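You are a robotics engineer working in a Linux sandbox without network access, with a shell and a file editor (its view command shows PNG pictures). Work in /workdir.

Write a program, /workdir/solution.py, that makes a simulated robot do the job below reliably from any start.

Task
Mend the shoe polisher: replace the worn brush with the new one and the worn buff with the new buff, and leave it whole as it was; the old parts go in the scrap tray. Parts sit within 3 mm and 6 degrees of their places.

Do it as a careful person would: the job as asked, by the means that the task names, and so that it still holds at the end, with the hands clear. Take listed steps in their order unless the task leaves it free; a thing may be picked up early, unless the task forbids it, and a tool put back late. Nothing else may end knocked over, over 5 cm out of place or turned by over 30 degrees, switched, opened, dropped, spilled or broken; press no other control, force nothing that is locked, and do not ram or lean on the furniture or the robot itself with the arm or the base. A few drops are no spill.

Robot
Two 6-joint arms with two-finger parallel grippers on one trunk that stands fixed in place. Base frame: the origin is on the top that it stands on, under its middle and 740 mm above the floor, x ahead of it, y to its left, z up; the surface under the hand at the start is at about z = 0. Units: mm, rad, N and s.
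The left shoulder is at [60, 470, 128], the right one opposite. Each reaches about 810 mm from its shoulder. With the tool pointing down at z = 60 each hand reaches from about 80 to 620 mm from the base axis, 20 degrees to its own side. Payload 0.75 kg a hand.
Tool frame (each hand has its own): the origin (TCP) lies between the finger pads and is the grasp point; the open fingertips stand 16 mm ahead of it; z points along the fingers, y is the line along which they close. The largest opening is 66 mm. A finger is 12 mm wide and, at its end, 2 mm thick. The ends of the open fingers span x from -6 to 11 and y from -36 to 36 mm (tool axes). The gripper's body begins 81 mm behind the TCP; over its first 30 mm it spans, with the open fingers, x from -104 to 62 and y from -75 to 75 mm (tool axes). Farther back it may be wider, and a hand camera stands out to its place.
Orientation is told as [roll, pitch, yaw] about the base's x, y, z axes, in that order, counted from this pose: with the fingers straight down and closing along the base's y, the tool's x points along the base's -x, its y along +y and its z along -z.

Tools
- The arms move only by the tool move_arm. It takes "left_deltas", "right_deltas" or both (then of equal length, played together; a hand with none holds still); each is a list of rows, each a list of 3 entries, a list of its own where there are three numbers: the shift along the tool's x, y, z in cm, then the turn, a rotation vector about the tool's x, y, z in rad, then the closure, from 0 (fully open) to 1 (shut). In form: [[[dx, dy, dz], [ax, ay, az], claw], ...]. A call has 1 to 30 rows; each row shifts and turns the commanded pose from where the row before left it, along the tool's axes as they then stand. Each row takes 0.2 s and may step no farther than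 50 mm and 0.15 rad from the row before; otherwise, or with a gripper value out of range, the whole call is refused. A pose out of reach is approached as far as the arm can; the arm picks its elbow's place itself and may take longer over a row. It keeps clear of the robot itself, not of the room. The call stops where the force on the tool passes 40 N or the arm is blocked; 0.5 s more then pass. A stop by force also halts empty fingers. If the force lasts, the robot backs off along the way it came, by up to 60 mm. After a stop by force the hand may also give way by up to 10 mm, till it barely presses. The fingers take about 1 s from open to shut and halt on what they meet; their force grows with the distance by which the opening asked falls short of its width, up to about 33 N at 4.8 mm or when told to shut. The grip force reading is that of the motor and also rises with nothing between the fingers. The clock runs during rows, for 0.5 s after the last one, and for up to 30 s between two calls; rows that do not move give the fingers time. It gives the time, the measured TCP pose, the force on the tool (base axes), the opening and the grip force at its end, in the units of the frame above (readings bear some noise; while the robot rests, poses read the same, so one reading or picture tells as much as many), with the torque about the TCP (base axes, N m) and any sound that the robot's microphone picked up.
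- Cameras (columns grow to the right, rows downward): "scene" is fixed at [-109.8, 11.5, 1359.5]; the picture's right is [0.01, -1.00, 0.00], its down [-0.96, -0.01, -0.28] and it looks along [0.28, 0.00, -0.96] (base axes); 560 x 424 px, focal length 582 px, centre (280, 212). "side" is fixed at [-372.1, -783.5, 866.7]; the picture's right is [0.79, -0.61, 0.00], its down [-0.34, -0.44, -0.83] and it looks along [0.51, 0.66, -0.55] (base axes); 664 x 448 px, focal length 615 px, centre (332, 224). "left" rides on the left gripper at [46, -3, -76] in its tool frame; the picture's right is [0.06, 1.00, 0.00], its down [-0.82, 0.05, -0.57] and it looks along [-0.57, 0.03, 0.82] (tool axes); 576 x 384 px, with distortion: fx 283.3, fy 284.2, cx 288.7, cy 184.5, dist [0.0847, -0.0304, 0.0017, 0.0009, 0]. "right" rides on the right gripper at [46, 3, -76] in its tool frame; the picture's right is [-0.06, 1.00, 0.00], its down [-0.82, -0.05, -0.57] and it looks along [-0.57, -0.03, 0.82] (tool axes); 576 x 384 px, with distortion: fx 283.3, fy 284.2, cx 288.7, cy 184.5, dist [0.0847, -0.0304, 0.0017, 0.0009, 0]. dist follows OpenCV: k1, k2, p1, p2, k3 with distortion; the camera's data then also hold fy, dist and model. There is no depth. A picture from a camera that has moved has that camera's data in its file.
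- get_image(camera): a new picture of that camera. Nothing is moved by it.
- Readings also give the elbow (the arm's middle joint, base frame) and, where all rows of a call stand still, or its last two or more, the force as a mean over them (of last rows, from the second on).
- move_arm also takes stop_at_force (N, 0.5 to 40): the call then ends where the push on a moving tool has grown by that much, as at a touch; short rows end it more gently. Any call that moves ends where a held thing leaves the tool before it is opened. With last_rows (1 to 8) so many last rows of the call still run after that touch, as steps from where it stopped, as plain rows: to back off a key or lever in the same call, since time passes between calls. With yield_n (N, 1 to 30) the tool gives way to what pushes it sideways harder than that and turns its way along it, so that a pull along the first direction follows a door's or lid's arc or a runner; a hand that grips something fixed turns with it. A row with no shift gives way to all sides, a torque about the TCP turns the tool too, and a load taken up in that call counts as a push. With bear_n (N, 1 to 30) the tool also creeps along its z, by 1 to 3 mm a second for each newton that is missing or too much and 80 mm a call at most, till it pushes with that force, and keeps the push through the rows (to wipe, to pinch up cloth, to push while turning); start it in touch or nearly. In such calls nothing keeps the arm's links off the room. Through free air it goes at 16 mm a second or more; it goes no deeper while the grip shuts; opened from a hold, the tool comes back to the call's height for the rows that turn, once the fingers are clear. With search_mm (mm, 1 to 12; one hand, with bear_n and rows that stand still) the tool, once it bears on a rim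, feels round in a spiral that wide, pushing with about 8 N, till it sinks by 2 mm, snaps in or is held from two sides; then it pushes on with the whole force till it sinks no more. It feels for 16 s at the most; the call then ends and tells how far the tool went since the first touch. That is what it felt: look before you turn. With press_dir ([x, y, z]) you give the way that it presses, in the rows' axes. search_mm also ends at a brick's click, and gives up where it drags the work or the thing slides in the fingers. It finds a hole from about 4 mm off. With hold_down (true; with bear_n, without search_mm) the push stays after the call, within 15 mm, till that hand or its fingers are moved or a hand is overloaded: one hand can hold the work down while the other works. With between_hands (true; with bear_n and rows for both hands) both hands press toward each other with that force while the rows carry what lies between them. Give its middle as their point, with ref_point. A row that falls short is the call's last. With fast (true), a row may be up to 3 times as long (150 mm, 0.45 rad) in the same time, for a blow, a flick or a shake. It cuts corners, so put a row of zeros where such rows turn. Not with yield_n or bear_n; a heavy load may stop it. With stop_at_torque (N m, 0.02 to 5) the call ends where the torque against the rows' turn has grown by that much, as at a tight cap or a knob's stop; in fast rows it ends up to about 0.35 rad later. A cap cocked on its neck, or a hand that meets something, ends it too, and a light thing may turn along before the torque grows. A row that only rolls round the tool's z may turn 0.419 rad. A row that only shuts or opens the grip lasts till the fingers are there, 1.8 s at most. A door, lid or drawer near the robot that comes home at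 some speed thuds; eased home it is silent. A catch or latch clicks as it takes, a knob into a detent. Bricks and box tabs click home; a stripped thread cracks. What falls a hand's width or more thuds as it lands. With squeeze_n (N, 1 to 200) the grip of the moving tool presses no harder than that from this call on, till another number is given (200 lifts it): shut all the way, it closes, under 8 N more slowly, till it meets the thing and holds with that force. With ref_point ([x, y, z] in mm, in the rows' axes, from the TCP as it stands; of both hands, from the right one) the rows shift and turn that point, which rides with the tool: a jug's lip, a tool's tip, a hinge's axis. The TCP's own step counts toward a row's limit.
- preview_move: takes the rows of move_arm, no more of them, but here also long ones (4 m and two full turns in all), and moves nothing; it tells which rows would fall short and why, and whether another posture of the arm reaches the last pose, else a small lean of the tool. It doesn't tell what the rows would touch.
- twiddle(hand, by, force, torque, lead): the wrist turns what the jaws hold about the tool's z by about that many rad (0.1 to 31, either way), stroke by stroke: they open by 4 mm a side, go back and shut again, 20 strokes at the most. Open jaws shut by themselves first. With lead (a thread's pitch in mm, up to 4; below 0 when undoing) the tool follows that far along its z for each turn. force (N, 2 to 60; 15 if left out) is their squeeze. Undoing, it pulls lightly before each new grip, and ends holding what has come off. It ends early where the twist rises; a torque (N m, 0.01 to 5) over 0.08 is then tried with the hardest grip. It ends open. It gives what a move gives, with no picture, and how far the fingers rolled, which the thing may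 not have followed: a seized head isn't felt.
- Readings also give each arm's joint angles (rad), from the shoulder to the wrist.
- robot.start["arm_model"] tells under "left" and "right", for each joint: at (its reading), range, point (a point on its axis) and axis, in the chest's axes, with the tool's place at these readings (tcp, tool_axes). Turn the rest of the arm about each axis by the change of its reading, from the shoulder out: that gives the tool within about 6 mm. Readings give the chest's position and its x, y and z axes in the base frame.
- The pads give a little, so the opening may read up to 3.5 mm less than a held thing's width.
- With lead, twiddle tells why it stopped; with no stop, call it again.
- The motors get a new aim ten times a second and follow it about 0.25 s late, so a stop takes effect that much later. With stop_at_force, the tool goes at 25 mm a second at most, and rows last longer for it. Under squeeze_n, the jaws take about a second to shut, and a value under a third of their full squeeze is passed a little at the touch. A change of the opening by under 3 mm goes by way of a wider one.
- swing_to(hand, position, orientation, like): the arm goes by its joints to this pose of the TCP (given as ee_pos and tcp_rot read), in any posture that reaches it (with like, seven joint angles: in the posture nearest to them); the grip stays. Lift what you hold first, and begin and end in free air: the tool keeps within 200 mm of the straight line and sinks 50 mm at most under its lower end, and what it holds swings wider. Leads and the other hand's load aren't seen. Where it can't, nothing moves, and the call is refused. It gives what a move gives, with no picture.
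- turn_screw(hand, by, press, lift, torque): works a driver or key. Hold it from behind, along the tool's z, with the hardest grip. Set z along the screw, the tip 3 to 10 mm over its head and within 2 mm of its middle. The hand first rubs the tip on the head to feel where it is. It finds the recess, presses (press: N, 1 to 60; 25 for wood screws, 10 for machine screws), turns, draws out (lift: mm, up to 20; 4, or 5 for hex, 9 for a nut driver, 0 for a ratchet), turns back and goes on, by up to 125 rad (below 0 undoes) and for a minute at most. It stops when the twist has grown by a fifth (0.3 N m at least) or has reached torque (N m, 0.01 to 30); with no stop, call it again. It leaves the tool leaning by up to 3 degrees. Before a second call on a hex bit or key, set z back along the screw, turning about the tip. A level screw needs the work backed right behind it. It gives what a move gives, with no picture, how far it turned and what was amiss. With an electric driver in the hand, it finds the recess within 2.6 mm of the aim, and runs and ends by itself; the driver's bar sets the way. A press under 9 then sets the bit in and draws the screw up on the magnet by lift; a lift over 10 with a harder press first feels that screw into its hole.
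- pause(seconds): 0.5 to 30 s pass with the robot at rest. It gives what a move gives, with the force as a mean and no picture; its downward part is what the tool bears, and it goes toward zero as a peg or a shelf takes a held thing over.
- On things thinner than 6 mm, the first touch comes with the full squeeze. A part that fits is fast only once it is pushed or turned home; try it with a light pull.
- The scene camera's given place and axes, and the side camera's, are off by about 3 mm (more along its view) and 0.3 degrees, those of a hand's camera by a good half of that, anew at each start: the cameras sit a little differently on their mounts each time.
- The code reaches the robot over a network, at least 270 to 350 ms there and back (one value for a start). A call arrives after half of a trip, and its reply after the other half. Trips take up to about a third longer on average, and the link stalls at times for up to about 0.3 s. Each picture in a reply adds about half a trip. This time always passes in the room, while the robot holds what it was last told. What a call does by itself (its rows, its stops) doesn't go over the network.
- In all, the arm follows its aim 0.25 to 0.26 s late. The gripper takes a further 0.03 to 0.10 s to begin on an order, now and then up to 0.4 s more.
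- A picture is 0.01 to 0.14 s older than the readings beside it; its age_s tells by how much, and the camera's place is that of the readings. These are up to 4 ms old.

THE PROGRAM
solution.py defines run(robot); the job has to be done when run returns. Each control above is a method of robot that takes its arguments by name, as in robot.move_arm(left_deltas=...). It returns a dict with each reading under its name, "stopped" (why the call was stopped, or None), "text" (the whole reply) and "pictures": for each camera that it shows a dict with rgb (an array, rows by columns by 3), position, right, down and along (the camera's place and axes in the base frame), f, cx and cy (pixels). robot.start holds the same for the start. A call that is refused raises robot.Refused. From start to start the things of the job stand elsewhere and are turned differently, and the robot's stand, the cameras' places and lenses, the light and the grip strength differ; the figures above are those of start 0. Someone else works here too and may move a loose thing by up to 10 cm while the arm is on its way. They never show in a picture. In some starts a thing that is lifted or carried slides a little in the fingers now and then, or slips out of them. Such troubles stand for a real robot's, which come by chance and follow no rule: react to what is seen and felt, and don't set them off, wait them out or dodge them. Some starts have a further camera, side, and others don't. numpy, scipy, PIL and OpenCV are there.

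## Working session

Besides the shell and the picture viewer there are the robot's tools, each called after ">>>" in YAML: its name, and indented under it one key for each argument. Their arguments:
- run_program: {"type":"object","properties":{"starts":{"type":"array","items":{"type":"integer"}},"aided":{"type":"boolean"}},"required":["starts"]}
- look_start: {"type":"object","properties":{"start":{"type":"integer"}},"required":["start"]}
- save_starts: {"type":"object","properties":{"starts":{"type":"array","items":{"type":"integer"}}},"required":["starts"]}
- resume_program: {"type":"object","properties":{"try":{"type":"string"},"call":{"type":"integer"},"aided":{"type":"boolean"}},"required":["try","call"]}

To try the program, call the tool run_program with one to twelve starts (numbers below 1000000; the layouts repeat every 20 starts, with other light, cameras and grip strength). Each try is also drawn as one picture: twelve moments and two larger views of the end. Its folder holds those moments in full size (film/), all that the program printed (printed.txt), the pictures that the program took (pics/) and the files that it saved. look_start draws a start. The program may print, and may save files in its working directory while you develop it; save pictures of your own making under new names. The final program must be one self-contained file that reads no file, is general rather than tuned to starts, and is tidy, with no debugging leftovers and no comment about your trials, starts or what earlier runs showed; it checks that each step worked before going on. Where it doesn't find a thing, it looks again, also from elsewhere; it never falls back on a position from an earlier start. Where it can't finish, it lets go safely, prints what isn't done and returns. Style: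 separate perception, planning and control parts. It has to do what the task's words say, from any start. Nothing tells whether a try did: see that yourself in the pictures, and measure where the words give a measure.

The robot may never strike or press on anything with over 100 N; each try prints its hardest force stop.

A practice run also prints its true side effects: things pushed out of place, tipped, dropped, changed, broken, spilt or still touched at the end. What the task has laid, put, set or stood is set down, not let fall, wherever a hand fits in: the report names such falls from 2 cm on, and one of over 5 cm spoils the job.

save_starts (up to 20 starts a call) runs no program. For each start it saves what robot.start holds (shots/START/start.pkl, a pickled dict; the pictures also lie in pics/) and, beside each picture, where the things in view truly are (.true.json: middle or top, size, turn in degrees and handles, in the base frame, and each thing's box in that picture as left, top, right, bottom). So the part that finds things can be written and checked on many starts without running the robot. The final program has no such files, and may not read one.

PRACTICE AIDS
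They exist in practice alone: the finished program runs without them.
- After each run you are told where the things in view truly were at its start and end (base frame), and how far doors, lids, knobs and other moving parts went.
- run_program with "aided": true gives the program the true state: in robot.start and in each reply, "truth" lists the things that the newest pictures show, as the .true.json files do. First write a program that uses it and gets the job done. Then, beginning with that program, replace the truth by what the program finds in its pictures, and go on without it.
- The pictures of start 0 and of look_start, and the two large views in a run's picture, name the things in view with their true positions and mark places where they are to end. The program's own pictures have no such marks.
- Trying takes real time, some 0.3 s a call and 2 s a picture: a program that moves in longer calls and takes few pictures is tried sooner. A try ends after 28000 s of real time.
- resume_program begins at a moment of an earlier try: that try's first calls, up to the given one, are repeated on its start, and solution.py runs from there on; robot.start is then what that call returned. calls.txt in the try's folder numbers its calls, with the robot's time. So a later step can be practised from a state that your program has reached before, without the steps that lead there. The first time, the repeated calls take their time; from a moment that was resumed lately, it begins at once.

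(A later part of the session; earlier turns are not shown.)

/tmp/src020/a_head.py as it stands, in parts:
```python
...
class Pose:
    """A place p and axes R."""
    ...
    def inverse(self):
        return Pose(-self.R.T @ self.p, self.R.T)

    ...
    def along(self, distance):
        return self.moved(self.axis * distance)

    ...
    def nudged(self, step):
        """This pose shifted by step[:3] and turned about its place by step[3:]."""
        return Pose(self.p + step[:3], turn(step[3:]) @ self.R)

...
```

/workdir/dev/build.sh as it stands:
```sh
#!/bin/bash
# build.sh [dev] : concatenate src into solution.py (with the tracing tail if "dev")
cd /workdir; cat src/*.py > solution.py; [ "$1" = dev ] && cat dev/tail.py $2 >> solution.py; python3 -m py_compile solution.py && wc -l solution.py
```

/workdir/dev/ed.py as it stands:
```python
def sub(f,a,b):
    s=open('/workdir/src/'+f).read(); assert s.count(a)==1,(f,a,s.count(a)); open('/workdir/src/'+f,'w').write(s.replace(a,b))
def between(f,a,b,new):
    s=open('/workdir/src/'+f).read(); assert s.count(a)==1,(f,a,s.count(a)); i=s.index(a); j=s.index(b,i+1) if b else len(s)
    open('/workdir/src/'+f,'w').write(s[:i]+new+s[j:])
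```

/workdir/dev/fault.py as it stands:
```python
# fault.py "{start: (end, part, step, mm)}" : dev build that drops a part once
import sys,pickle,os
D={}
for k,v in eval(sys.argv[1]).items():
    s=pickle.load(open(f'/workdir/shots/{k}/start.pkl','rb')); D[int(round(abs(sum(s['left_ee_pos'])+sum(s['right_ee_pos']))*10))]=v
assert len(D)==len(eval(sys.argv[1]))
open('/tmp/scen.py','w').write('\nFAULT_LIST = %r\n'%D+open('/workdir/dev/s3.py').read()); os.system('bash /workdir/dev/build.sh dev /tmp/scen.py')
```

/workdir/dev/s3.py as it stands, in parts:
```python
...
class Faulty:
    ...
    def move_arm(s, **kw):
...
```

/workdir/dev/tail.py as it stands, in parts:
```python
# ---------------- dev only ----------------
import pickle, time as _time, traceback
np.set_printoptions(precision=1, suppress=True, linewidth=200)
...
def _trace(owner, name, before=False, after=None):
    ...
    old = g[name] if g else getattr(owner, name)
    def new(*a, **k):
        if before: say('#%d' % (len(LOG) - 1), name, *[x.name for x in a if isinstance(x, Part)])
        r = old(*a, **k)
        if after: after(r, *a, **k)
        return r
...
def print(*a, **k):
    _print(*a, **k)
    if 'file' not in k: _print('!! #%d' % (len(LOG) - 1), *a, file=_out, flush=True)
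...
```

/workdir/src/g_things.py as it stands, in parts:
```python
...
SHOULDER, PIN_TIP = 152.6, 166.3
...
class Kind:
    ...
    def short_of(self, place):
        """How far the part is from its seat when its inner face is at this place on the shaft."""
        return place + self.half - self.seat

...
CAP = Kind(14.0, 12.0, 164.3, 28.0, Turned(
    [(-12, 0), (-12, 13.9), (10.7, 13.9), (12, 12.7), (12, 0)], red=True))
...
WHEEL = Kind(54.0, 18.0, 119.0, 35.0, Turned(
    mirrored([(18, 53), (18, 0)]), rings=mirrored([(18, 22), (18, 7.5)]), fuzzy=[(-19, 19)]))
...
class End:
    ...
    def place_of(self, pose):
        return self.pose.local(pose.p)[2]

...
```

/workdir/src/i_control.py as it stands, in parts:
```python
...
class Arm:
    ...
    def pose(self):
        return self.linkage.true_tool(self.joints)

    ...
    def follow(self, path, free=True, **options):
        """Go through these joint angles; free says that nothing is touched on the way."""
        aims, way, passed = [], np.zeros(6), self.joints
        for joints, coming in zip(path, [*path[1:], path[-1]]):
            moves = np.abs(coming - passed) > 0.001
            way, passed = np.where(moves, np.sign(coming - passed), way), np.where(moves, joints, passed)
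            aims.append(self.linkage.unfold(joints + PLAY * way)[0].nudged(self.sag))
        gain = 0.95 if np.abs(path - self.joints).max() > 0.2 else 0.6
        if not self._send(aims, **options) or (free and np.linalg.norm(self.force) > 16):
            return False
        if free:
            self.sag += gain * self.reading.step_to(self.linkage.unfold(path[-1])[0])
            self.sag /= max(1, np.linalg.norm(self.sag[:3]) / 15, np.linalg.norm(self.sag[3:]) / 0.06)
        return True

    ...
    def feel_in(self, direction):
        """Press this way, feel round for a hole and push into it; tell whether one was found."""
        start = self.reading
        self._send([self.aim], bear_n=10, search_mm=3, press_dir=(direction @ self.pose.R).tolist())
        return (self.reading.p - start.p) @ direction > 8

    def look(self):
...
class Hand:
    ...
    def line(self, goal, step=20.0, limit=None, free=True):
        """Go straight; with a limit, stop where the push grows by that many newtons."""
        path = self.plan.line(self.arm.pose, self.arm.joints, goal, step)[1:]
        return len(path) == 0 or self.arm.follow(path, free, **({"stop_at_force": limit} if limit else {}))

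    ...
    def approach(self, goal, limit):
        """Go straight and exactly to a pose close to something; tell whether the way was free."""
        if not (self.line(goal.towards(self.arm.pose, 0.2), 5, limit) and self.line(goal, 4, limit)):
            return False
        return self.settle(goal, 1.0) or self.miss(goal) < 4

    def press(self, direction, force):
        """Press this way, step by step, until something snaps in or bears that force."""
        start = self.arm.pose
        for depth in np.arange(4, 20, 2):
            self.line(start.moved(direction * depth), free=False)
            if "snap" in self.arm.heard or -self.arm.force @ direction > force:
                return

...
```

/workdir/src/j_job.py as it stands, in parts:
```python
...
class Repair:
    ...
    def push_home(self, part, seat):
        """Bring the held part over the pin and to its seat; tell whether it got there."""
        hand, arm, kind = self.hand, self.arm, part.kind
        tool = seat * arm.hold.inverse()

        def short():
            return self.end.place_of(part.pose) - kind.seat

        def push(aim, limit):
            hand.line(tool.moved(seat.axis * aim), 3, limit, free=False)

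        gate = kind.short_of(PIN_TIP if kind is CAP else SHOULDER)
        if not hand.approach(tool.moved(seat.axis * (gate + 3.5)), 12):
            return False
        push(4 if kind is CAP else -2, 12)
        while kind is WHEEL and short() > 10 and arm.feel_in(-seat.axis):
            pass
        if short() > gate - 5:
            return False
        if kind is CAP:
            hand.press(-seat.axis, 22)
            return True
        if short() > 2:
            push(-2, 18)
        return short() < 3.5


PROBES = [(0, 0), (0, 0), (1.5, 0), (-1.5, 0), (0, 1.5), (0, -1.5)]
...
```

```bash
cd /workdir && grep -H -E "FAULT|INJECT" runs/021_*/trace.txt; python3 dev/brief.py 021 | cut -c1-200
```

```text
runs/021_start0/trace.txt:FAULT (0, 'cap', 'park', 120)
runs/021_start2/trace.txt:FAULT (1, 'cap', 'mount', 90)
runs/021_start3/trace.txt:FAULT (0, 'worn', 'scrap', 40)
runs/021_start4/trace.txt:FAULT (1, 'worn', 'scrap', 170)
runs/021_start5/trace.txt:FAULT (0, 'new', 'mount', 110)
runs/021_start6/trace.txt:FAULT (1, 'new', 'mount', 220)
runs/021_start7/trace.txt:FAULT (0, 'cap', 'mount', 200)
runs/021_start8/trace.txt:FAULT (0, 'worn', 'scrap', 110)
== 021_start0
#95 mount new brush
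    !! #109 Trying again: the new brush slipped out of the fingers.
#109 mount new brush
    #111 l lim None F [-0.3, -0.5, 0.7] w 0.0 ['stopped in row 1 (left hand): the held thing left the tool']
    #111 seek new brush
    strays #113 fit 0.75 L55 P[369.5 150.1  54. ] a[-73.  68.   0.] fit 0.39 L146 P[452.1 323.6  54. ] a[-23.  97.   1.] fit 0.37 L175 P[401.  326.6  54. ] a[-40.  92.   0.]
    confirm True P[397.8 327.   62.5] a[ -7. 100.   0.]
    #132 l lim None F [0.6, 0.5, -2.0] w 33.3 ['the left tool went since the first touch: [-0.2, -49.4, 0.7]', 'stopped in row 1 (left hand): it sank and bears again, or is held from two sides']
#156 mount brush cap
    !! #181 DONE
== 021_start2
#42 park buff cap
    rest #59 fit 0.72 L185 P[  93.2 -228.4   11.2] a[ -1.  -0. 100.] d[-10.1  -0.9  -0.8] 0.8deg
#77 scrap worn buff
    rest #95 fit 0.84 L270 P[409.2  39.6  22. ] a[ -0.  -0. 100.] d[-0.5 12.5  0. ] 0.2deg
#95 mount new buff
    #109 r lim None F [-3.5, -3.2, -1.6] w 0.0 ['stopped in row 1 (right hand): the held thing left the tool']
    !! #109 Trying again: the new buff slipped out of the fingers.
#109 mount new buff
    #111 seek new buff
    strays #113 fit 0.85 L53 P[232.5 -70.4  54. ] a[-25.  97.   0.] fit 0.66 L59 P[233.3 -70.   18. ] a[ -0.  -0. 100.] fit 0.54 L178 P[ 361.5 -239.1   54.1] a[27. 96. -1.]
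    confirm True P[ 358.7 -241.3   62.5] a[23. 97.  0.]
    #130 r lim None F [-0.5, -0.2, -0.3] w 33.4 ['the right tool went since the first touch: [-0.2, 48.1, -0.1]', 'stopped in row 1 (right hand): it sank and bears again, or is held from two sides']
#156 mount buff cap
    !! #181 DONE
== 021_start3
#145 mount brush cap
    !! #170 DONE
== 021_start4
    polisher #40 fit 0.59 L6506 P[239.2  26.9  95.2] a[  0. 100.   0.] d[ 0.2  9.6 -3.2] 0.1deg
#78 scrap worn buff
    rest #97 fit 0.72 L274 P[375.8 -92.   22.5] a[ -1.  -1. 100.] d[ 0.4 13.   0.5] 0.8deg
#97 mount new buff
    #121 r lim None F [-1.3, -2.4, -1.6] w 33.6 ['the right tool went since the first touch: [0.2, 23.4, -0.6]', 'stopped in row 1 (right hand): it sank and bears again, or is held from two sides']
#153 mount buff cap
    !! #179 DONE
== 021_start5
#42 make_way new brush
    way [4. 4. 0.]
#78 make_way new brush
    way [4. 4. 0.]
#99 mount new brush
    #117 l lim None F [-0.6, -0.4, -1.4] w 33.6 ['the left tool went since the first touch: [-0.3, -49.4, 0.4]', 'stopped in row 1 (left hand): it sank and bears again, or is held from two sides']
#142 mount brush cap
    !! #167 DONE
== 021_start6
#77 scrap worn buff
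    figure yellow #88 fit 0.12 L7113 P[ 415.4 -351.7   62.5] a[-64.  77.   0.] [-8.8 -0.3  0. ]
    rest #94 fit 0.84 L272 P[432.9 -57.5  21.9] a[ -0.  -0. 100.] d[-3.8 13.8 -0.1] 0.1deg
#94 mount new buff
    #114 r lim None F [0.6, -0.1, -0.4] w 33.5 ['the right tool went since the first touch: [-0.1, 50.4, 1.6]', 'stopped in row 1 (right hand): it sank and bears again, or is held from two sides']
#143 mount buff cap
    !! #171 DONE
== 021_start7
#42 make_way new brush
    way [ 0. 20.  0.]
    way [ 0. 20.  0.]
#87 make_way new brush
    way [0. 4. 0.]
#88 scrap worn brush
    rest #105 fit 0.72 L274 P[432.3  -9.8  22. ] a[  0.   0. 100.] d[ -1.6 -15.7  -0. ] 0.1deg
#105 mount new brush
    #123 l lim None F [-0.7, 1.7, -0.3] w 33.5 ['the left tool went since the first touch: [-2.9, -17.4, 0.4]', 'stopped in row 1 (left hand): it sank and bears again, or is held from two sides']
    #124 l lim None F [3.5, 10.9, -9.8] w 33.8 ['the left tool went since the first touch: [0.1, -2.8, -0.2]']
    #125 l lim 18 F [0.5, 3.1, -2.2] w 34.3 ['stopped in row 4 (left hand): FORCE']
    pushed False [ 1.   1.2 34.4] sag [ 3.3  0.7  0.8 -1.6 -3.6 -2.7]
    hand #127 fit 0.51 L127 P[278.2 221.8  96.5] a[ -3. 100.   7.] d[-0.6 -3.1 -0. ] 0.3deg
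    figure brown #140 fit 0.59 L6614 P[280.5 139.4  94.6] a[ -5. 100.  -0.] [-1.4 -3.7  0. ]
#141 mount brush spacer
    closed #156 brush spacer w 41.0 miss [ 2.7 -3.3 -7.3] q [ 2.   0.1  2.3 -0.4  1.2 -0.5]
#172 mount brush cap
    !! #184 Trying again: the fingers did not get hold of the brush cap.
#184 mount brush cap
    closed #196 brush cap w 27.8 miss [-2.5 -5.  -4.1] q [ 1.6  0.1  2.4 -0.8  0.7 -1.2]
    pushed False [-4.5 -2.  13.2] sag [  2.2  -1.8  -5.3 -50.9 -18.3 -26. ]
    pushed False [-4.1 -1.8 14.8] sag [  3.2  -0.6  -1.7 -52.7 -18.4 -21.9]
    pushed False [-5.1 -1.6 14.2] sag [  3.5  -1.1   0.7 -53.9 -18.3 -19. ]
    pushed False [-3.8  0.1 14.6] sag [  4.1  -2.1   0.7 -54.  -15.1 -21.4]
    !! #257 DONE
== 021_start8
#58 park brush spacer
    hand #71 fit 0.51 L543 P[ 48.1 147.5  37. ] a[ 28. -17.  94.] d[ 0.3  1.  -2. ] 0.3deg
#141 mount brush cap
    !! #167 DONE
```

```bash
cd /workdir && cat dev/moves.py; python3 dev/moves.py 021_start0 102 112; python3 dev/moves.py 021_start2 103 110; grep -c "since the first touch" runs/017_*/trace.txt runs/016_*/trace.txt | tr '\n' ' '
```

```text
# moves.py RUN a b : commanded against achieved (readings)
exec(open('/workdir/dev/vt.py').read())
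L=pickle.load(open(f'/workdir/runs/{sys.argv[1]}/log.pkl','rb')); a,b=map(int,sys.argv[2:4]); last=L[0][2]
K={n:Linkage(last,n) for n in('left','right')}
for i,(n,kw,r) in enumerate(L):
    if n=='move_arm':
        s='left' if 'left_deltas' in kw else 'right'
        if a<=i<=b:
            p0=tool_reading(last,s); p=p0
            for d,w,c in kw[s+'_deltas']: p=Pose(p.p+p.R@np.array(d)*10,p.R@turn(w))
            p1=tool_reading(r,s); q0,q1=(K[s].solve(t,np.array(x[s+'_joint angles'])[K[s].moving]) for t,x in((p0,last),(p1,r))); qc=K[s].solve(p,q1)
            print(i,s[0],len(kw[s+'_deltas']),'cmd',(p.p-p0.p).round(1),'got',(p1.p-p0.p).round(1),'dq cmd',((qc-q0)*1e3).round().astype(int),'got',((q1-q0)*1e3).round().astype(int),'F',r[s+'_contact_force'],'w',r[s+'_grip_width'],'STOP' if r['stopped'] else '')
        last=r
102 l 1 cmd [ 9.5  1.7 -3.8] got [ 7.2 -0.5 -2.8] dq cmd [ -8  32 -28 -10   1  13] got [ -2  23 -19  -6  -5   8] F [-4.4, 1.8, -1.4] w 54.5 
103 l 7 cmd [ -5.5  -0.7 -39.7] got [  0.2   0.2 -33. ] dq cmd [   7   33   96    3 -115    1] got [   1   32   74    0 -105    9] F [1.0, 0.1, 1.3] w 54.5 
104 l 3 cmd [-0.2  0.1 -9.5] got [ 0.7  0.2 -8.8] dq cmd [  0  10  20   0 -30 -14] got [  0  13  15  -1 -26  -2] F [1.8, -0.3, 1.4] w 54.5 
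105 l 1 cmd [-0.4 -0.5  5.7] got [-0.8  0.3 -2.8] dq cmd [  0 -18   4   3  -4  -3] got [ 0  2  8  1 -8 -5] F [5.2, -1.1, -0.5] w 54.5 
106 l 1 cmd [ 4.  -1.2  5.4] got [-0.3 -0.3  0.3] dq cmd [  0  -2 -17  -2   5   4] got [ 0 -2  1  1 -1 -5] F [-0.7, -0.5, -1.7] w 54.5 
107 l 1 cmd [ 0.1 -0.   0.7] got [ 1.  -0.7  2. ] dq cmd [ 0 -1 -1 -1  2  8] got [ 0  1 -8  2  7  4] F [1.0, -0.2, -2.6] w 54.5 
108 l 2 cmd [-1.9  0.5 -5.1] got [-0.1  0.   0.2] dq cmd [ 0 10  6  1  0 -5] got [ 0 -1  0  0  1  0] F [0.0, -0.2, -0.5] w 33.7 
109 l 4 cmd [ 1.8 -0.6 35.7] got [ 0.6 -0.1 28.6] dq cmd [ -1 -40 -74   0  98   0] got [  0 -30 -61  -3  88   7] F [0.1, 0.0, -2.4] w 16.8 
111 l 2 cmd [-1.1  0.8 -6.9] got [ 0.1 -0.1  0.6] dq cmd [  1  10  11  -3 -10   7] got [ 0 -1 -1 -1  1 -1] F [-0.3, -0.5, 0.7] w 0.0 STOP
112 l 6 cmd [-44.9  20.3  40.9] got [-42.8  18.8  41.8] dq cmd [  -8 -231  131   -5   33 -493] got [  -6 -223  119   -5   37 -488] F [3.2, -1.7, 0.5] w 66.0 
103 r 8 cmd [ -3.4  -3.  -40.5] got [  2.9   0.  -34.3] dq cmd [  -1   32   99   -1 -120    5] got [  -5   37   70   -1 -110   -1] F [-0.6, 0.3, 2.0] w 54.5 
104 r 3 cmd [-2.5  0.3 -9.9] got [ -1.3  -1.1 -11.1] dq cmd [  5   6  27  -1 -33   1] got [  0   7  29   0 -37   0] F [1.2, 0.6, 2.1] w 54.5 
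105 r 1 cmd [-0.8 -0.9  6.7] got [-0.7 -1.6 -0.6] dq cmd [  0 -20   2  -1   5   0] got [ 0  0  3 -4  3 -1] F [5.0, 2.2, -0.6] w 54.5 
106 r 1 cmd [2.  3.1 2.9] got [0.2 0.7 1.5] dq cmd [ 0 -2 -8  7 -5  1] got [ 1 -4  0  0 -3  1] F [2.6, 1.1, -0.7] w 54.5 
107 r 2 cmd [-0.1 -0.7 -3.1] got [-0.4  0.5  0.2] dq cmd [ 0  8  0 -4  2  0] got [ 0  0  0  3  0 -1] F [0.9, 0.9, 0.0] w 33.4 
108 r 4 cmd [ 1.3  1.5 35.8] got [ 0.   0.3 28.9] dq cmd [  0 -40 -73   3  98  -2] got [  0 -29 -63   2  94   0] F [0.1, 0.1, -2.1] w 34.6 
109 r 7 cmd [-122.4   23.1   13.9] got [-2.5 -1.5  1.1] dq cmd [ 305 -223  218    6   22   81] got [  1 -10   9   0   1   1] F [-3.5, -3.2, -1.6] w 0.0 STOP
runs/017_start20/trace.txt:1 runs/017_start21/trace.txt:1 runs/017_start22/trace.txt:0 runs/017_start23/trace.txt:1 runs/017_start25/trace.txt:2 runs/017_start26/trace.txt:0 runs/017_start30/trace.txt:1 runs/017_start31/trace.txt:0 runs/017_start36/trace.txt:0 runs/017_start37/trace.txt:0 runs/017_start38/trace.txt:0 runs/017_start39/trace.txt:0 runs/016_start10/trace.txt:0 runs/016_start12/trace.txt:0 runs/016_start13/trace.txt:0 runs/016_start14/trace.txt:0 runs/016_start15/trace.txt:1 runs/016_start16/trace.txt:2 runs/016_start2/trace.txt:0 runs/016_start4/trace.txt:0 runs/016_start6/trace.txt:2 runs/016_start7/trace.txt:0 runs/016_start8/trace.txt:1 runs/016_start9/trace.txt:2 
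```

```bash
cd /workdir && sed -n '/#105 mount new brush/,$p' runs/021_start7/trace.txt | cut -c1-200 | head -90; grep set_down runs/021_start7/trace.txt
```

```text
#105 mount new brush
    figure brown #110 fit 0.80 L6271 P[312.2 287.2  62.6] a[51. 86.  0.] [ 3.9 -2.1  0. ]
      #113 l lim 15 F [1.0, 0.1, 0.8] w 54.5 
      #114 l lim 15 F [0.4, -1.0, 1.9] w 54.5 
    closed #115 new brush w 33.5 miss [-0.4 -1.1 -0.3] q [ 0.6 -0.1  2.1  0.   1.1  0.1]
    hand #118 fit 0.70 L138 P[279.8 220.1 108.6] a[  1. 100.   1.] d[-0.6 -1.9  0. ] 0.4deg
      #120 l lim 12 F [-1.9, 2.7, -2.8] w 33.5 
      #121 l lim 12 F [-2.6, 3.9, -2.7] w 33.5 
      #122 l lim 12 F [0.9, -1.4, -0.3] w 33.5 ['stopped in row 7 (left hand): FORCE']
      #123 l lim None F [-0.7, 1.7, -0.3] w 33.5 ['the left tool went since the first touch: [-2.9, -17.4, 0.4]', 'stopped in row 1 (left hand): it sank and bears again, or is held from two sides']
      #124 l lim None F [3.5, 10.9, -9.8] w 33.8 ['the left tool went since the first touch: [0.1, -2.8, -0.2]']
      #125 l lim 18 F [0.5, 3.1, -2.2] w 34.3 ['stopped in row 4 (left hand): FORCE']
    pushed False [ 1.   1.2 34.4] sag [ 3.3  0.7  0.8 -1.6 -3.6 -2.7]
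    hand #127 fit 0.51 L127 P[278.2 221.8  96.5] a[ -3. 100.   7.] d[-0.6 -3.1 -0. ] 0.3deg
      #131 l lim 12 F [-2.9, 2.9, -2.2] w 34.0 
      #132 l lim 12 F [-0.3, 0.6, -2.0] w 34.0 
      #136 l lim 12 F [2.1, -1.8, 4.2] w 33.5 ['stopped in row 20 (left hand): FORCE']
      #137 l lim 18 F [0.0, 1.5, 2.1] w 33.5 
    pushed True [ 0.2 -0.   2.6] sag [  3.9  -1.8  -0.1 -52.5 -19.7 -21.4]
    figure brown #140 fit 0.59 L6614 P[280.5 139.4  94.6] a[ -5. 100.  -0.] [-1.4 -3.7  0. ]
#141 mount brush spacer
    rest #146 fit 0.84 L459 P[ 41.1 248.4   7.4] a[ -1.  -0. 100.] d[-0.1 -0.   0.2] 0.4deg
      #151 l lim 15 F [0.0, -1.0, 2.4] w 61.6 
      #152 l lim 15 F [-1.1, -1.6, 1.3] w 61.6 
    closed #156 brush spacer w 41.0 miss [ 2.7 -3.3 -7.3] q [ 2.   0.1  2.3 -0.4  1.2 -0.5]
    hand #160 fit 0.73 L412 P[278.4 205.4 107.1] a[ -0. 100.   1.] d[-0.8  0.3 -0.8] 0.2deg
      #164 l lim 12 F [-3.1, 2.1, 0.3] w 41.0 
      #165 l lim 12 F [-2.9, 1.2, -0.4] w 41.0 
      #169 l lim 12 F [-3.3, 4.3, 1.5] w 41.0 
    pushed True [-0.8 -0.5  0.7] sag [  3.9  -2.   -3.4 -54.1 -19.3 -17.3]
    shaft #172 fit 0.79 L473 P[281.6 167.3  94.6] a[  0. 100.   1.] d[ 0.  -0.4  1. ] 0.4deg
#172 mount brush cap
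    rest #176 fit 0.76 L207 P[144.5 171.9  10.5] a[ -2.   0. 100.] d[-0.3  0.1 -0.8] 0.5deg
      #179 l lim 15 F [-0.9, -1.1, 2.0] w 48.1 
      #180 l lim 15 F [0.2, -0.3, 1.9] w 48.1 
!! #184 Trying again: the fingers did not get hold of the brush cap.
#184 mount brush cap
    rest #187 fit 0.78 L204 P[145.1 171.8  10.2] a[ -2.   1. 100.] d[ 0.6 -0.2 -0.4] 0.6deg
      #191 l lim 15 F [-0.4, 0.4, 2.1] w 48.1 
      #192 l lim 15 F [-1.0, -1.2, 2.1] w 48.1 
    closed #196 brush cap w 27.8 miss [-2.5 -5.  -4.1] q [ 1.6  0.1  2.4 -0.8  0.7 -1.2]
    hand #200 fit 0.75 L178 P[278.5 208.5 114.9] a[  0. 100.   1.] d[ 0.8 -0.  -0.1] 0.0deg
      #204 l lim 12 F [-3.6, 2.5, 0.0] w 27.8 
      #205 l lim 12 F [-1.4, 1.0, 1.1] w 27.8 
      #209 l lim 12 F [1.6, -0.6, -1.6] w 27.3 ['stopped in row 5 (left hand): FORCE']
    pushed False [-4.5 -2.  13.2] sag [  2.2  -1.8  -5.3 -50.9 -18.3 -26. ]
    hand #211 fit 0.77 L173 P[275.7 214.8  88.3] a[  0. 100.   4.] d[0.5 0.  1.5] 0.0deg
      #215 l lim 12 F [-0.8, 1.7, -0.7] w 27.3 
      #216 l lim 12 F [-2.9, 0.3, 1.3] w 27.0 
      #220 l lim 12 F [0.4, -0.8, -1.2] w 27.0 ['stopped in row 5 (left hand): FORCE']
    pushed False [-4.1 -1.8 14.8] sag [  3.2  -0.6  -1.7 -52.7 -18.4 -21.9]
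    hand #222 fit 0.75 L173 P[276.3 214.4  89.3] a[ -1. 100.   3.] d[ 0.1 -0.3 -0.4] 0.1deg
      #226 l lim 12 F [-0.8, 0.8, -2.1] w 27.0 
      #227 l lim 12 F [-3.5, 1.3, 1.1] w 27.0 
      #231 l lim 12 F [0.6, 0.1, -2.1] w 27.0 ['stopped in row 5 (left hand): FORCE']
    pushed False [-5.1 -1.6 14.2] sag [  3.5  -1.1   0.7 -53.9 -18.3 -19. ]
    hand #233 fit 0.79 L170 P[277.4 213.9  91.8] a[ -0. 100.   2.] d[-0.1  0.   0.4] 0.0deg
      #237 l lim 12 F [-3.2, 1.3, 0.4] w 27.0 
      #238 l lim 12 F [-3.0, 1.0, 0.4] w 27.0 
      #240 l lim 12 F [-1.6, 0.1, -1.4] w 27.0 ['stopped in row 5 (left hand): FORCE']
    pushed False [-3.8  0.1 14.6] sag [  4.1  -2.1   0.7 -54.  -15.1 -21.4]
    hand #242 fit 0.73 L170 P[278.7 213.   95.1] a[  1. 100.   1.] d[ 0.5 -0.1 -0.1] 0.1deg
      #246 l lim 12 F [-3.3, 2.2, 2.0] w 27.0 
      #247 l lim 12 F [-2.5, 3.1, 0.8] w 27.0 
      #250 l lim 12 F [-3.8, 2.9, 2.9] w 27.0 
      #252 l lim None F [-6.1, 8.6, 6.6] w 27.0 ['heard: snap']
    pushed True [-0.1 -1.3  0.4] sag [  5.9  -1.9   2.4 -55.9 -19.7  -9.3]
    shaft #255 fit 0.87 L213 P[281.8 185.5  95.5] a[  0. 100.   0.] d[ 1.  -0.3 -0.3] 0.3deg
!! #257 DONE
real 479
    set_down P[147.4 170.   15.1] a[ 30. -17.  94.] gap -1.0 q [ 1.7  0.   2.5 -1.2  0.7 -0.9]
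    set_down P[ 43.7 248.6  13.5] a[35.  1. 94.] gap -0.3 q [ 2.2  0.1  2.4 -0.6  1.1 -0.5]
    set_down P[429.9 -22.8  54. ] a[  9.  69. -72.] gap -0.3 q [0.7 0.6 1.3 0.9 0.9 0.1]
```

```bash
cd /workdir && python3 - <<'EOF'
import pickle
L=pickle.load(open('runs/021_start7/log.pkl','rb'))
for i in (122,123,124,125):
    n,kw,r=L[i]; print(i,{k:v for k,v in kw.items() if 'deltas' not in k}); print('  ',[l for l in r['text'].split('\n') if not l.startswith(('right','chest','left_el','left_joint'))])
EOF
python3 dev/moves.py 021_start7 119 130; for s in 0 2 4 5 6 3 8; do echo == $s; awk '/mount new/{f=1} /mount (brush|buff) spacer/{f=0} f' runs/021_start$s/trace.txt | grep -E "hand #|lim 12|lim 18|touch|pushed" | cut -c1-150; done
```

```text
122 {'stop_at_force': 12}
   ['time: 273.6', 'left_ee_pos: [286.6, 187.9, 142.2]', 'left_tcp_rot: [0.012, -0.007, 0.026]', 'left_contact_force: [0.9, -1.4, -0.3]', 'left_moment: [0.1, 0.04, 0.02]', 'left_grip_width: 33.5', 'left_gripper_force: 32.5', "left joints allow a turn about the tool's z of: [3.84, -2.094]", "stopped in row 7 (left hand): the force on the tool changed by as much as was asked; the commanded pose now lies on the row's line, as far along as the tool got"]
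123 {'bear_n': 10, 'search_mm': 3, 'press_dir': [0.00758333407119129, -0.9997013388732335, -0.023232005927792444]}
   ['time: 282.8', 'left_ee_pos: [283.7, 170.0, 142.6]', 'left_tcp_rot: [0.037, -0.059, 0.043]', 'left_contact_force: [-0.7, 1.7, -0.3]', 'left_mean force: [-2.75, 10.1, 3.58]', 'left_moment: [-0.32, -0.08, -0.03]', 'left_grip_width: 33.5', 'left_gripper_force: 32.6', "left joints allow a turn about the tool's z of: [4.014, -1.92]", 'the left tool went since the first touch: [-2.9, -17.4, 0.4]', 'stopped in row 1 (left hand): it sank and bears again, or is held from two sides; the commanded pose is now the measured one']
124 {'bear_n': 10, 'search_mm': 3, 'press_dir': [0.02430876752522519, -0.9983935544085263, -0.05118001892255526]}
   ['time: 300.4', 'left_ee_pos: [283.7, 166.7, 142.2]', 'left_tcp_rot: [0.085, -0.068, 0.065]', 'left_contact_force: [3.5, 10.9, -9.8]', 'left_mean force: [-1.28, 11.88, -1.6]', 'left_moment: [-0.57, -0.25, -0.44]', 'left_grip_width: 33.8', 'left_gripper_force: 33.3', "left joints allow a turn about the tool's z of: [4.014, -1.92]", 'the left tool went since the first touch: [0.1, -2.8, -0.2]']
125 {'stop_at_force': 18}
   ['time: 302.3', 'left_ee_pos: [284.9, 166.3, 142.5]', 'left_tcp_rot: [0.129, -0.047, 0.071]', 'left_contact_force: [0.5, 3.1, -2.2]', 'left_moment: [-0.74, -0.12, -0.28]', 'left_grip_width: 34.3', 'left_gripper_force: 32.3', "left joints allow a turn about the tool's z of: [4.014, -1.92]", "stopped in row 4 (left hand): the force on the tool changed by as much as was asked; the commanded pose now lies on the row's line, as far along as the tool got"]
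119 l 1 cmd [  4.4   1.3 -14.2] got [  2.2  -0.9 -13.9] dq cmd [-15  11  36   5 -60 -12] got [ -4  14  32   2 -55   0] F [0.2, 0.4, 1.5] w 33.5 
120 l 4 cmd [ -0.3 -23.7   4.6] got [ -0.3 -18.9  -0.7] dq cmd [ 47  44 -67  -4  10  45] got [ 37  43 -48  -1   1  40] F [-1.9, 2.7, -2.8] w 33.5 
121 l 2 cmd [-0.4 -4.8  0.2] got [ 0.  -5.1  0.8] dq cmd [  8  11 -13   3   3   6] got [ 10  13 -18  -2   7  12] F [-2.6, 3.9, -2.7] w 33.5 
122 l 19 cmd [ -0.8 -56.8  -0.9] got [ 1.4 -5.6 -0.7] dq cmd [  91  143 -182    0   38   87] got [ 12  37 -44 -10  39  18] F [0.9, -1.4, -0.3] w 33.5 STOP
123 l 1 cmd [0. 0. 0.] got [ -2.9 -17.9   0.4] dq cmd [0 0 0 0 0 0] got [ 66  35 -44 -59   5 100] F [-0.7, 1.7, -0.3] w 33.5 STOP
124 l 1 cmd [0. 0. 0.] got [ 0.  -3.3 -0.4] dq cmd [0 0 0 0 0 0] got [ 22  34 -41 -31  48  51] F [3.5, 10.9, -9.8] w 33.8 
125 l 11 cmd [  8.  -33.4  -2.1] got [ 1.2 -0.4  0.3] dq cmd [  -4   81 -107   68  -11  -48] got [ -1  35 -45  -2  60   2] F [0.5, 3.1, -2.2] w 34.3 STOP
126 l 11 cmd [ 0.9 53.1  5.7] got [ 0.5 50.7  2.2] dq cmd [-129 -166  187   68  -74 -175] got [-124 -152  183   69  -75 -162] F [3.3, -3.0, -1.7] w 34.0 
128 l 2 cmd [ 2.5 -0.2  0.6] got [2.2 1.1 2.4] dq cmd [  2   3  -5 -13  -1   7] got [  0  -4  -3 -13   1   7] F [2.2, -1.8, -0.5] w 34.0 
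129 l 2 cmd [ 0.2 -0.2 -2.4] got [ 0.1 -1.6 -3.7] dq cmd [-12 -24  36  21 -56 -36] got [ -8 -22  38  18 -63 -35] F [2.4, -3.4, -1.1] w 34.0 
130 l 1 cmd [-0.5  0.3  0.2] got [-0.2  0.2  0.6] dq cmd [-2 -5  5  5 -4 -3] got [-1 -4  3  1 -3 -1] F [3.4, -3.6, -0.5] w 34.0 
== 0
    hand #126 fit 0.71 L132 P[230.9 224.  105.4] a[  0. 100.   1.] d[-1.9 -1.8  0. ] 0.2deg
      #129 l lim 12 F [-1.6, 3.9, -2.1] w 33.3 
      #130 l lim 12 F [-2.3, 4.2, -2.4] w 33.3 
      #131 l lim 12 F [0.1, -1.7, 2.8] w 33.3 ['stopped in row 7 (left hand): FORCE']
      #132 l lim None F [0.6, 0.5, -2.0] w 33.3 ['the left tool went since the first touch: [-0.2, -49.4, 0.7]', 'stopped in row 1 (left hand): it san
    pushed True [1.  1.6 0.1] sag [ -0.8  -1.    2.7 -13.    7.3  -2.6]
== 2
    hand #125 fit 0.62 L138 P[ 240.1 -223.3  110.7] a[   1. -100.    0.] d[ 0.8 -2.4  0. ] 0.1deg
      #127 r lim 12 F [-2.2, -4.4, -1.3] w 33.4 
      #128 r lim 12 F [-2.3, -4.2, -3.1] w 33.4 
      #129 r lim 12 F [0.7, 0.2, 3.3] w 33.4 ['stopped in row 6 (right hand): FORCE']
      #130 r lim None F [-0.5, -0.2, -0.3] w 33.4 ['the right tool went since the first touch: [-0.2, 48.1, -0.1]', 'stopped in row 1 (right hand): it
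    pushed True [0.2 0.1 0.6] sag [-2.2  0.6  3.2  8.2  3.9 -4.4]
== 4
    hand #113 fit 0.68 L136 P[ 238.3 -170.8  112.4] a[   1. -100.    1.] d[ 1.4 -0.2  0. ] 0.2deg
      #117 r lim 12 F [-2.0, -4.0, -2.1] w 33.6 
      #118 r lim 12 F [-1.3, -4.0, -4.1] w 33.6 
      #120 r lim 12 F [0.6, 1.0, 1.8] w 33.6 ['stopped in row 14 (right hand): FORCE']
      #121 r lim None F [-1.3, -2.4, -1.6] w 33.6 ['the right tool went since the first touch: [0.2, 23.4, -0.6]', 'stopped in row 1 (right hand): it 
      #122 r lim 18 F [4.5, 3.2, -0.4] w 33.6 
    pushed True [-1.1 -2.2  2. ] sag [-0.2 -0.9  2.1 -3.6 -6.5 -7.9]
== 5
    hand #111 fit 0.71 L139 P[233.8 221.7 110.8] a[  1. 100.   0.] d[ 0.4 -0.6  0. ] 0.2deg
      #113 l lim 12 F [-1.7, 3.1, -2.2] w 33.6 
      #114 l lim 12 F [-2.0, 4.0, -1.5] w 33.6 
      #116 l lim 12 F [0.7, -1.9, 2.2] w 33.6 ['stopped in row 6 (left hand): FORCE']
      #117 l lim None F [-0.6, -0.4, -1.4] w 33.6 ['the left tool went since the first touch: [-0.3, -49.4, 0.4]', 'stopped in row 1 (left hand): it s
    pushed True [-0.1  0.6  0.9] sag [ 2.7 -0.6  4.2 -3.2 -2.9  5.6]
== 6
    hand #108 fit 0.63 L138 P[ 286.4 -223.8  112.1] a[   0. -100.    1.] d[ 1.6 -1.2  0. ] 0.2deg
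      #110 r lim 12 F [-1.7, -2.7, -1.4] w 33.5 
      #111 r lim 12 F [-2.9, -4.2, -2.2] w 33.5 
      #113 r lim 12 F [2.1, 2.2, 2.9] w 33.5 ['stopped in row 6 (right hand): FORCE']
      #114 r lim None F [0.6, -0.1, -0.4] w 33.5 ['the right tool went since the first touch: [-0.1, 50.4, 1.6]', 'stopped in row 1 (right hand): it s
    pushed True [ 1.7 -1.   0.3] sag [ 0.7 -0.3 -0.4 -0.2 -2.2  1.1]
== 3
    hand #110 fit 0.71 L138 P[235.8 123.7 111.2] a[ -1. 100.   1.] d[ 0.5  2.9 -0. ] 0.1deg
      #113 l lim 12 F [-2.2, 4.3, -3.1] w 33.5 
      #114 l lim 12 F [-2.2, 5.0, -3.0] w 33.5 
      #115 l lim 12 F [-2.4, 8.9, 0.6] w 33.5 
    pushed True [-0.2 -0.   0.5] sag [ 1.6 -1.7 -1.5  1.   3.   3.3]
== 8
    hand #111 fit 0.67 L137 P[231.9 223.1 108.3] a[  0. 100.   0.] d[ 0.4 -1.3 -0. ] 0.2deg
      #114 l lim 12 F [-0.9, 3.9, -2.7] w 33.5 
      #115 l lim 12 F [-2.9, 3.9, -2.4] w 33.5 
      #116 l lim 12 F [-1.5, 6.4, -1.6] w 33.5 
    pushed True [0.1 0.5 0. ] sag [ 0.  -1.   1.  -5.2  0.1 -4.7]
```

```bash
cd /workdir && grep -l preview_move dev/*.py; grep -h -i -m3 -E "preview|would fall|all rows" runs/0{0,1}*/printed.txt 2>/dev/null | cut -c1-400 | head; grep -h -o "stopped in row [0-9]* ([a-z]* hand): .*" runs/0*/printed.txt runs/0*/calls.txt 2>/dev/null | sed 's/stopped in row [0-9]* ([a-z]* hand)://' | cut -c1-200 | sort | uniq -c | sort -rn | head; python3 - <<'EOF'
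import pickle,glob,collections,re
C=collections.Counter()
for f in glob.glob('/workdir/runs/01[4-9]*/log.pkl')+glob.glob('/workdir/runs/021*/log.pkl'):
    for n,kw,r in pickle.load(open(f,'rb')):
        if n=='move_arm':
            if r['stopped']: C[re.sub(r'[-\d.]+','N',r['stopped']).replace('left','X').replace('right','X')]+=1
            elif 'bear_n' in kw: C['bear not stopped']+=1
for k,v in C.most_common(): print(v,k)
EOF
```

```text
dev/e4.py
      7  the force on the tool passed its limit at 40 N (the readings are from after the stop); the commanded pose is now the measured one 
      1  the force on the tool passed its limit at 40 N (the readings are from after the stop); the commanded pose is now the measured one ['stops so far: 1, the hardest at 40 N', 'stopped in row 1 (left hand
      1  the force on the tool changed by as much as was asked; the commanded pose now lies on the row's line, as far along as the tool got 
      1  it sank and bears again, or is held from two sides; the commanded pose is now the measured one ['the left tool went since the first touch: [-6.0, -12.6, -0.4]', 'stopped in row 5 (left hand): it sank
      1  it sank and bears again, or is held from two sides; the commanded pose is now the measured one ['the left tool went since the first touch: [-1.3, -14.9, -2.9]', 'heard: snap', 'stopped in row 5 (left
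90 stopped in row N (X hand): the force on the tool changed by as much as was asked; the commanded pose now lies on the row's line, as far along as the tool got
25 stopped in row N (X hand): it sank and bears again, or is held from two sides; the commanded pose is now the measured one
8 stopped in row N (X hand): the held thing X the tool; the commanded pose is now the measured one
2 bear not stopped
1 stopped in row N (X hand): the force on the tool passed its limit at N N (the readings are from after the stop); the commanded pose is now the measured one
```

```bash
cd /workdir && cat > dev/s4.py <<'EOF'


def scenario(robot):
    r = robot.preview_move(left_deltas=[[[0, 0, 0], [0, 0, 0], 0]]); print({k: v for k, v in r.items() if k != 'pictures'})
    r = robot.preview_move(left_deltas=[[[0, 0, 1], [0, 0, 0.1], 0]]); print(r['text'])
    r = robot.preview_move(left_deltas=[[[-100, 0, 0], [0, 0, 0], 0]]); print(r['text'])
    r = robot.move_arm(left_deltas=[[[0, 0, 2], [0, 0, 0], 0]]); print(r['left_ee_pos'], r['left_tcp_rot'])
    for i in range(3):
        r = robot.swing_to(hand='left', position=r['left_ee_pos'], orientation=r['left_tcp_rot'], like=r['left_joint angles']); print(r['text'][:600])
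    for i in range(3):
        r = robot.move_arm(left_deltas=[[[0, 0, 2], [0, 0, 0], 0]], stop_at_force=0.5); print(r['left_ee_pos'], r['stopped'])
_run = scenario
EOF
bash dev/build.sh dev dev/s4.py
```

```text
2073 solution.py
```

>>> run_program:
  starts: [0]
  aided: true

```text
start 0: the program ran to its end; ended at 10 s after 10 calls; force stops 0; side effects: none; picture: runs/022_start0/film.png
truly, at the start (base frame, mm): new brush middle [403.0, 326.0, 63.0], turned 5.0 degrees; shaft spacer middle [235.0, 170.0, 95.0], turned 90.0 degrees; new buff middle [274.0, -289.0, 63.0], turned 31.0 degrees; shaft spacer middle [235.0, -120.0, 95.0], turned -90.0 degrees; end cap middle [235.0, 190.0, 95.0], turned 90.0 degrees; end cap middle [235.0, -140.0, 95.0], turned 90.0 degrees; worn brush middle [235.0, 144.0, 95.0], turned 90.0 degrees; worn buff middle [235.0, -94.0, 95.0], turned -90.0 degrees; scrap tray top [405.0, 25.0, 4.0], turned -90.0 degrees; scrap tray middle [405.0, 25.0, 15.0], turned -90.0 degrees; wheel cradle middle [403.0, 326.0, 13.0], turned -85.0 degrees; wheel cradle middle [274.0, -289.0, 13.0], turned -59.0 degrees; leaflet middle [584.0, 25.0, 133.0], turned -90.0 degrees; shoe nozzle middle [301.0, 535.0, 43.0], turned -90.0 degrees; short air tube middle [410.0, 535.0, 45.0], turned -90.0 degrees
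truly, at the end (base frame, mm): new brush middle [403.0, 326.0, 63.0], turned 5.0 degrees; shaft spacer middle [235.0, 170.0, 95.0], turned 90.0 degrees; new buff middle [274.0, -289.0, 63.0], turned 31.0 degrees; shaft spacer middle [235.0, -120.0, 95.0], turned -90.0 degrees; end cap middle [235.0, 190.0, 95.0], turned 90.0 degrees; end cap middle [235.0, -140.0, 95.0], turned 90.0 degrees; worn brush middle [235.0, 144.0, 95.0], turned 90.0 degrees; worn buff middle [235.0, -94.0, 95.0], turned -90.0 degrees; scrap tray top [405.0, 25.0, 4.0], turned -90.0 degrees; wheel cradle middle [403.0, 326.0, 13.0], turned -85.0 degrees; scrap tray middle [405.0, 25.0, 15.0], turned -90.0 degrees; wheel cradle middle [274.0, -289.0, 13.0], turned -59.0 degrees; leaflet middle [584.0, 25.0, 133.0], turned -90.0 degrees; shoe nozzle middle [301.0, 535.0, 43.0], turned -90.0 degrees; short air tube middle [410.0, 535.0, 45.0], turned -90.0 degrees; timer knob middle [195.0, 535.0, 9.0], turned -90.0 degrees
 is at the shoulder); short by 850.0 mm and 0.0 rad; no clear posture reaches the last pose from here)
[298.5, 191.7, 276.1] [0.017, 0.016, -0.002]
time: 3.1
left_ee_pos: [298.3, 191.5, 273.0]
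left_tcp_rot: [0.024, 0.021, -0.002]
left_contact_force: [-0.3, 0.5, 0.3]
left_moment: [-0.04, -0.07, 0.0]
left_grip_width: 66.0
left_gripper_force: 0.0
left_joint angles: [0.864, 0.059, 0.0, 1.349, 0.0, 1.766, 0.86]
left_elbow: [110.0, 410.9, 424.2]
right_ee_pos: [279.9, -67.1, 298.3]
right_tcp_rot: [-0.023, 0.014, 0.007]
right_contact_force: [-3.9, -5.9, -5.3]
right_moment: [0.06, -0.05, 0.01]
right_grip_width: 66.0
right_gripper_force: 0.0
right_joint angles: [1.072, 0.503, 0.0, 0.599, 0.002, 2.068, 1.063]
right_elbow: [153.9, -297.1, 362.0]
ches
time: 4.2
left_ee_pos: [298.7, 191.0, 270.2]
left_tcp_rot: [0.03, 0.024, -0.002]
left_contact_force: [-0.6, 0.2, 1.5]
left_moment: [-0.01, -0.05, 0.06]
left_grip_width: 66.0
left_gripper_force: 0.0
left_joint angles: [0.864, 0.065, 0.0, 1.353, 0.0, 1.765, 0.86]
left_elbow: [111.0, 410.1, 424.0]
right_ee_pos: [280.0, -67.0, 298.4]
right_tcp_rot: [-0.023, 0.014, 0.007]
right_contact_force: [-3.7, -6.8, -4.7]
right_moment: [0.03, -0.04, 0.0]
right_grip_width: 66.0
right_gripper_force: 0.0
right_joint angles: [1.072, 0.503, 0.0, 0.597, 0.002, 2.068, 1.063]
right_elbow: [153.9, -297.1, 362.0]
chest
time: 5.4
left_ee_pos: [298.9, 190.6, 267.2]
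left_tcp_rot: [0.037, 0.03, -0.002]
left_contact_force: [-0.2, 0.2, 1.2]
left_moment: [-0.05, -0.06, 0.04]
left_grip_width: 66.0
left_gripper_force: 0.1
left_joint angles: [0.864, 0.07, 0.0, 1.354, 0.0, 1.765, 0.86]
left_elbow: [111.9, 409.0, 423.0]
right_ee_pos: [280.0, -67.0, 298.5]
right_tcp_rot: [-0.023, 0.012, 0.007]
right_contact_force: [-2.9, -5.9, -4.4]
right_moment: [0.04, -0.04, -0.01]
right_grip_width: 66.0
right_gripper_force: 0.1
right_joint angles: [1.072, 0.503, 0.0, 0.597, 0.002, 2.068, 1.063]
right_elbow: [153.9, -297.1, 362.0]
ches
[298.0, 191.9, 265.9] stopped in row 1 (left hand): the force on the tool changed by as much as was asked; the commanded pose now lies on the row's line, as far along as the tool got
[298.2, 191.5, 264.6] stopped in row 1 (left hand): the force on the tool changed by as much as was asked; the commanded pose now lies on the row's line, as far along as the tool got
[298.3, 191.4, 262.0] stopped in row 1 (left hand): the force on the tool changed by as much as was asked; the commanded pose now lies on the row's line, as far along as the tool got
```

```bash
cd /workdir && head -c 1500 runs/022_start0/printed.txt
```

```text
{'stopped': None, 'text': 'every row is in reach', 'every row is in reach': '', 'truth': [{'name': 'new brush', 'centre': [403.0, 326.0, 63.0], 'size': [109.0, 109.0, 36.0], 'yaw': 5.0, 'tilt': 90, 'foot_top_z': [8.0, 117.0]}, {'name': 'shaft spacer', 'centre': [235.0, 170.0, 95.0], 'size': [42.0, 42.0, 14.0], 'yaw': 90.0, 'tilt': 90, 'foot_top_z': [74.0, 116.0]}, {'name': 'new buff', 'centre': [274.0, -289.0, 63.0], 'size': [109.0, 109.0, 36.0], 'yaw': 31.0, 'tilt': 90, 'foot_top_z': [8.0, 117.0]}, {'name': 'shaft spacer', 'centre': [235.0, -120.0, 95.0], 'size': [42.0, 42.0, 14.0], 'yaw': -90.0, 'tilt': 90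, 'foot_top_z': [74.0, 116.0]}, {'name': 'end cap', 'centre': [235.0, 190.0, 95.0], 'size': [28.0, 28.0, 24.0], 'yaw': 90.0, 'tilt': 90, 'foot_top_z': [81.0, 109.0]}, {'name': 'end cap', 'centre': [235.0, -140.0, 95.0], 'size': [28.0, 28.0, 24.0], 'yaw': 90.0, 'tilt': 90, 'foot_top_z': [81.0, 109.0]}, {'name': 'worn brush', 'centre': [235.0, 144.0, 95.0], 'size': [109.0, 109.0, 36.0], 'yaw': 90.0, 'tilt': 90, 'foot_top_z': [40.0, 149.0]}, {'name': 'worn buff', 'centre': [235.0, -94.0, 95.0], 'size': [109.0, 109.0, 36.0], 'yaw': -90.0, 'tilt': 90, 'foot_top_z': [40.0, 149.0]}, {'name': 'scrap tray', 'top': [405.0, 25.0, 4.0], 'size': [284.0, 129.0], 'yaw': -90.0}, {'name': 'scrap tray', 'centre': [405.0, 25.0, 15.0], 'size': [290.0, 135.0, 30.0], 'yaw': -90.0, 'tilt': 0, 'foot_top_z': [0.0, 30.0]}, {'name': 'wheel cradle', 'centre': [403.0, 326.0, 13.0], 'size': [64.0, 100.
```

```bash
cd /workdir && cat > /tmp/e.py <<'EOF'
exec(open('/workdir/dev/ed.py').read())
sub('i_control.py', '''            self.sag /= max(1, np.linalg.norm(self.sag[:3]) / 15, np.linalg.norm(self.sag[3:]) / 0.06)
''', '''            self.sag[:3] /= max(1, np.linalg.norm(self.sag[:3]) / 15)
            if np.linalg.norm(self.sag[3:]) > 0.04:  # too much for a sag: the robot has changed the aim
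                self.aim, self.sag = self.aim.nudged(-self.sag), np.zeros(6)
''')
sub('i_control.py', '''press_dir=(direction @ self.pose.R).tolist())
''', '''press_dir=(direction @ self.pose.R).tolist())
        self.aim = self.reading
''')
between('j_job.py', '''        hand, arm, kind = self.hand, self.arm, part.kind
        tool = seat''', '''

PROBES''', '''        hand, arm, kind = self.hand, self.arm, part.kind

        def short():
            return self.end.place_of(part.pose) - kind.seat

        def tool(distance):
            return seat.along(distance) * arm.hold.inverse()

        gate = kind.short_of(PIN_TIP if kind is CAP else SHOULDER)
        if not hand.approach(tool(gate + 3.5), 12):
            return False
        hand.line(tool(4 if kind is CAP else -2), 3, 12, free=False)
        while kind is WHEEL and short() > gate - 5 and arm.feel_in(-seat.axis):
            pass
        if short() > gate - 5:
            return False
        if kind is CAP:
            hand.press(-seat.axis, 22)
            return True
        if short() > 2:
            seat = Pose(part.pose.p - seat.axis * short(), seat.R)
            hand.line(tool(short() + 2), free=False)
            hand.line(tool(-2), 3, 18, free=False)
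        return short() < 3.5
''')
EOF
python3 /tmp/e.py; sed -i 's/^    def new(\*a, \*\*k):/    @functools.wraps(old)\n    def new(*a, **k):/; s/^import pickle, time/import functools, pickle, time/' dev/tail.py
python3 dev/fault.py "{0:(0,'cap','park',120), 2:(1,'cap','mount',90), 3:(0,'worn','scrap',40), 4:(1,'worn','scrap',170), 5:(0,'new','mount',110), 6:(1,'new','mount',220), 7:(0,'cap','mount',200), 8:(0,'worn','scrap',110)}"
```

```text
2104 solution.py
```

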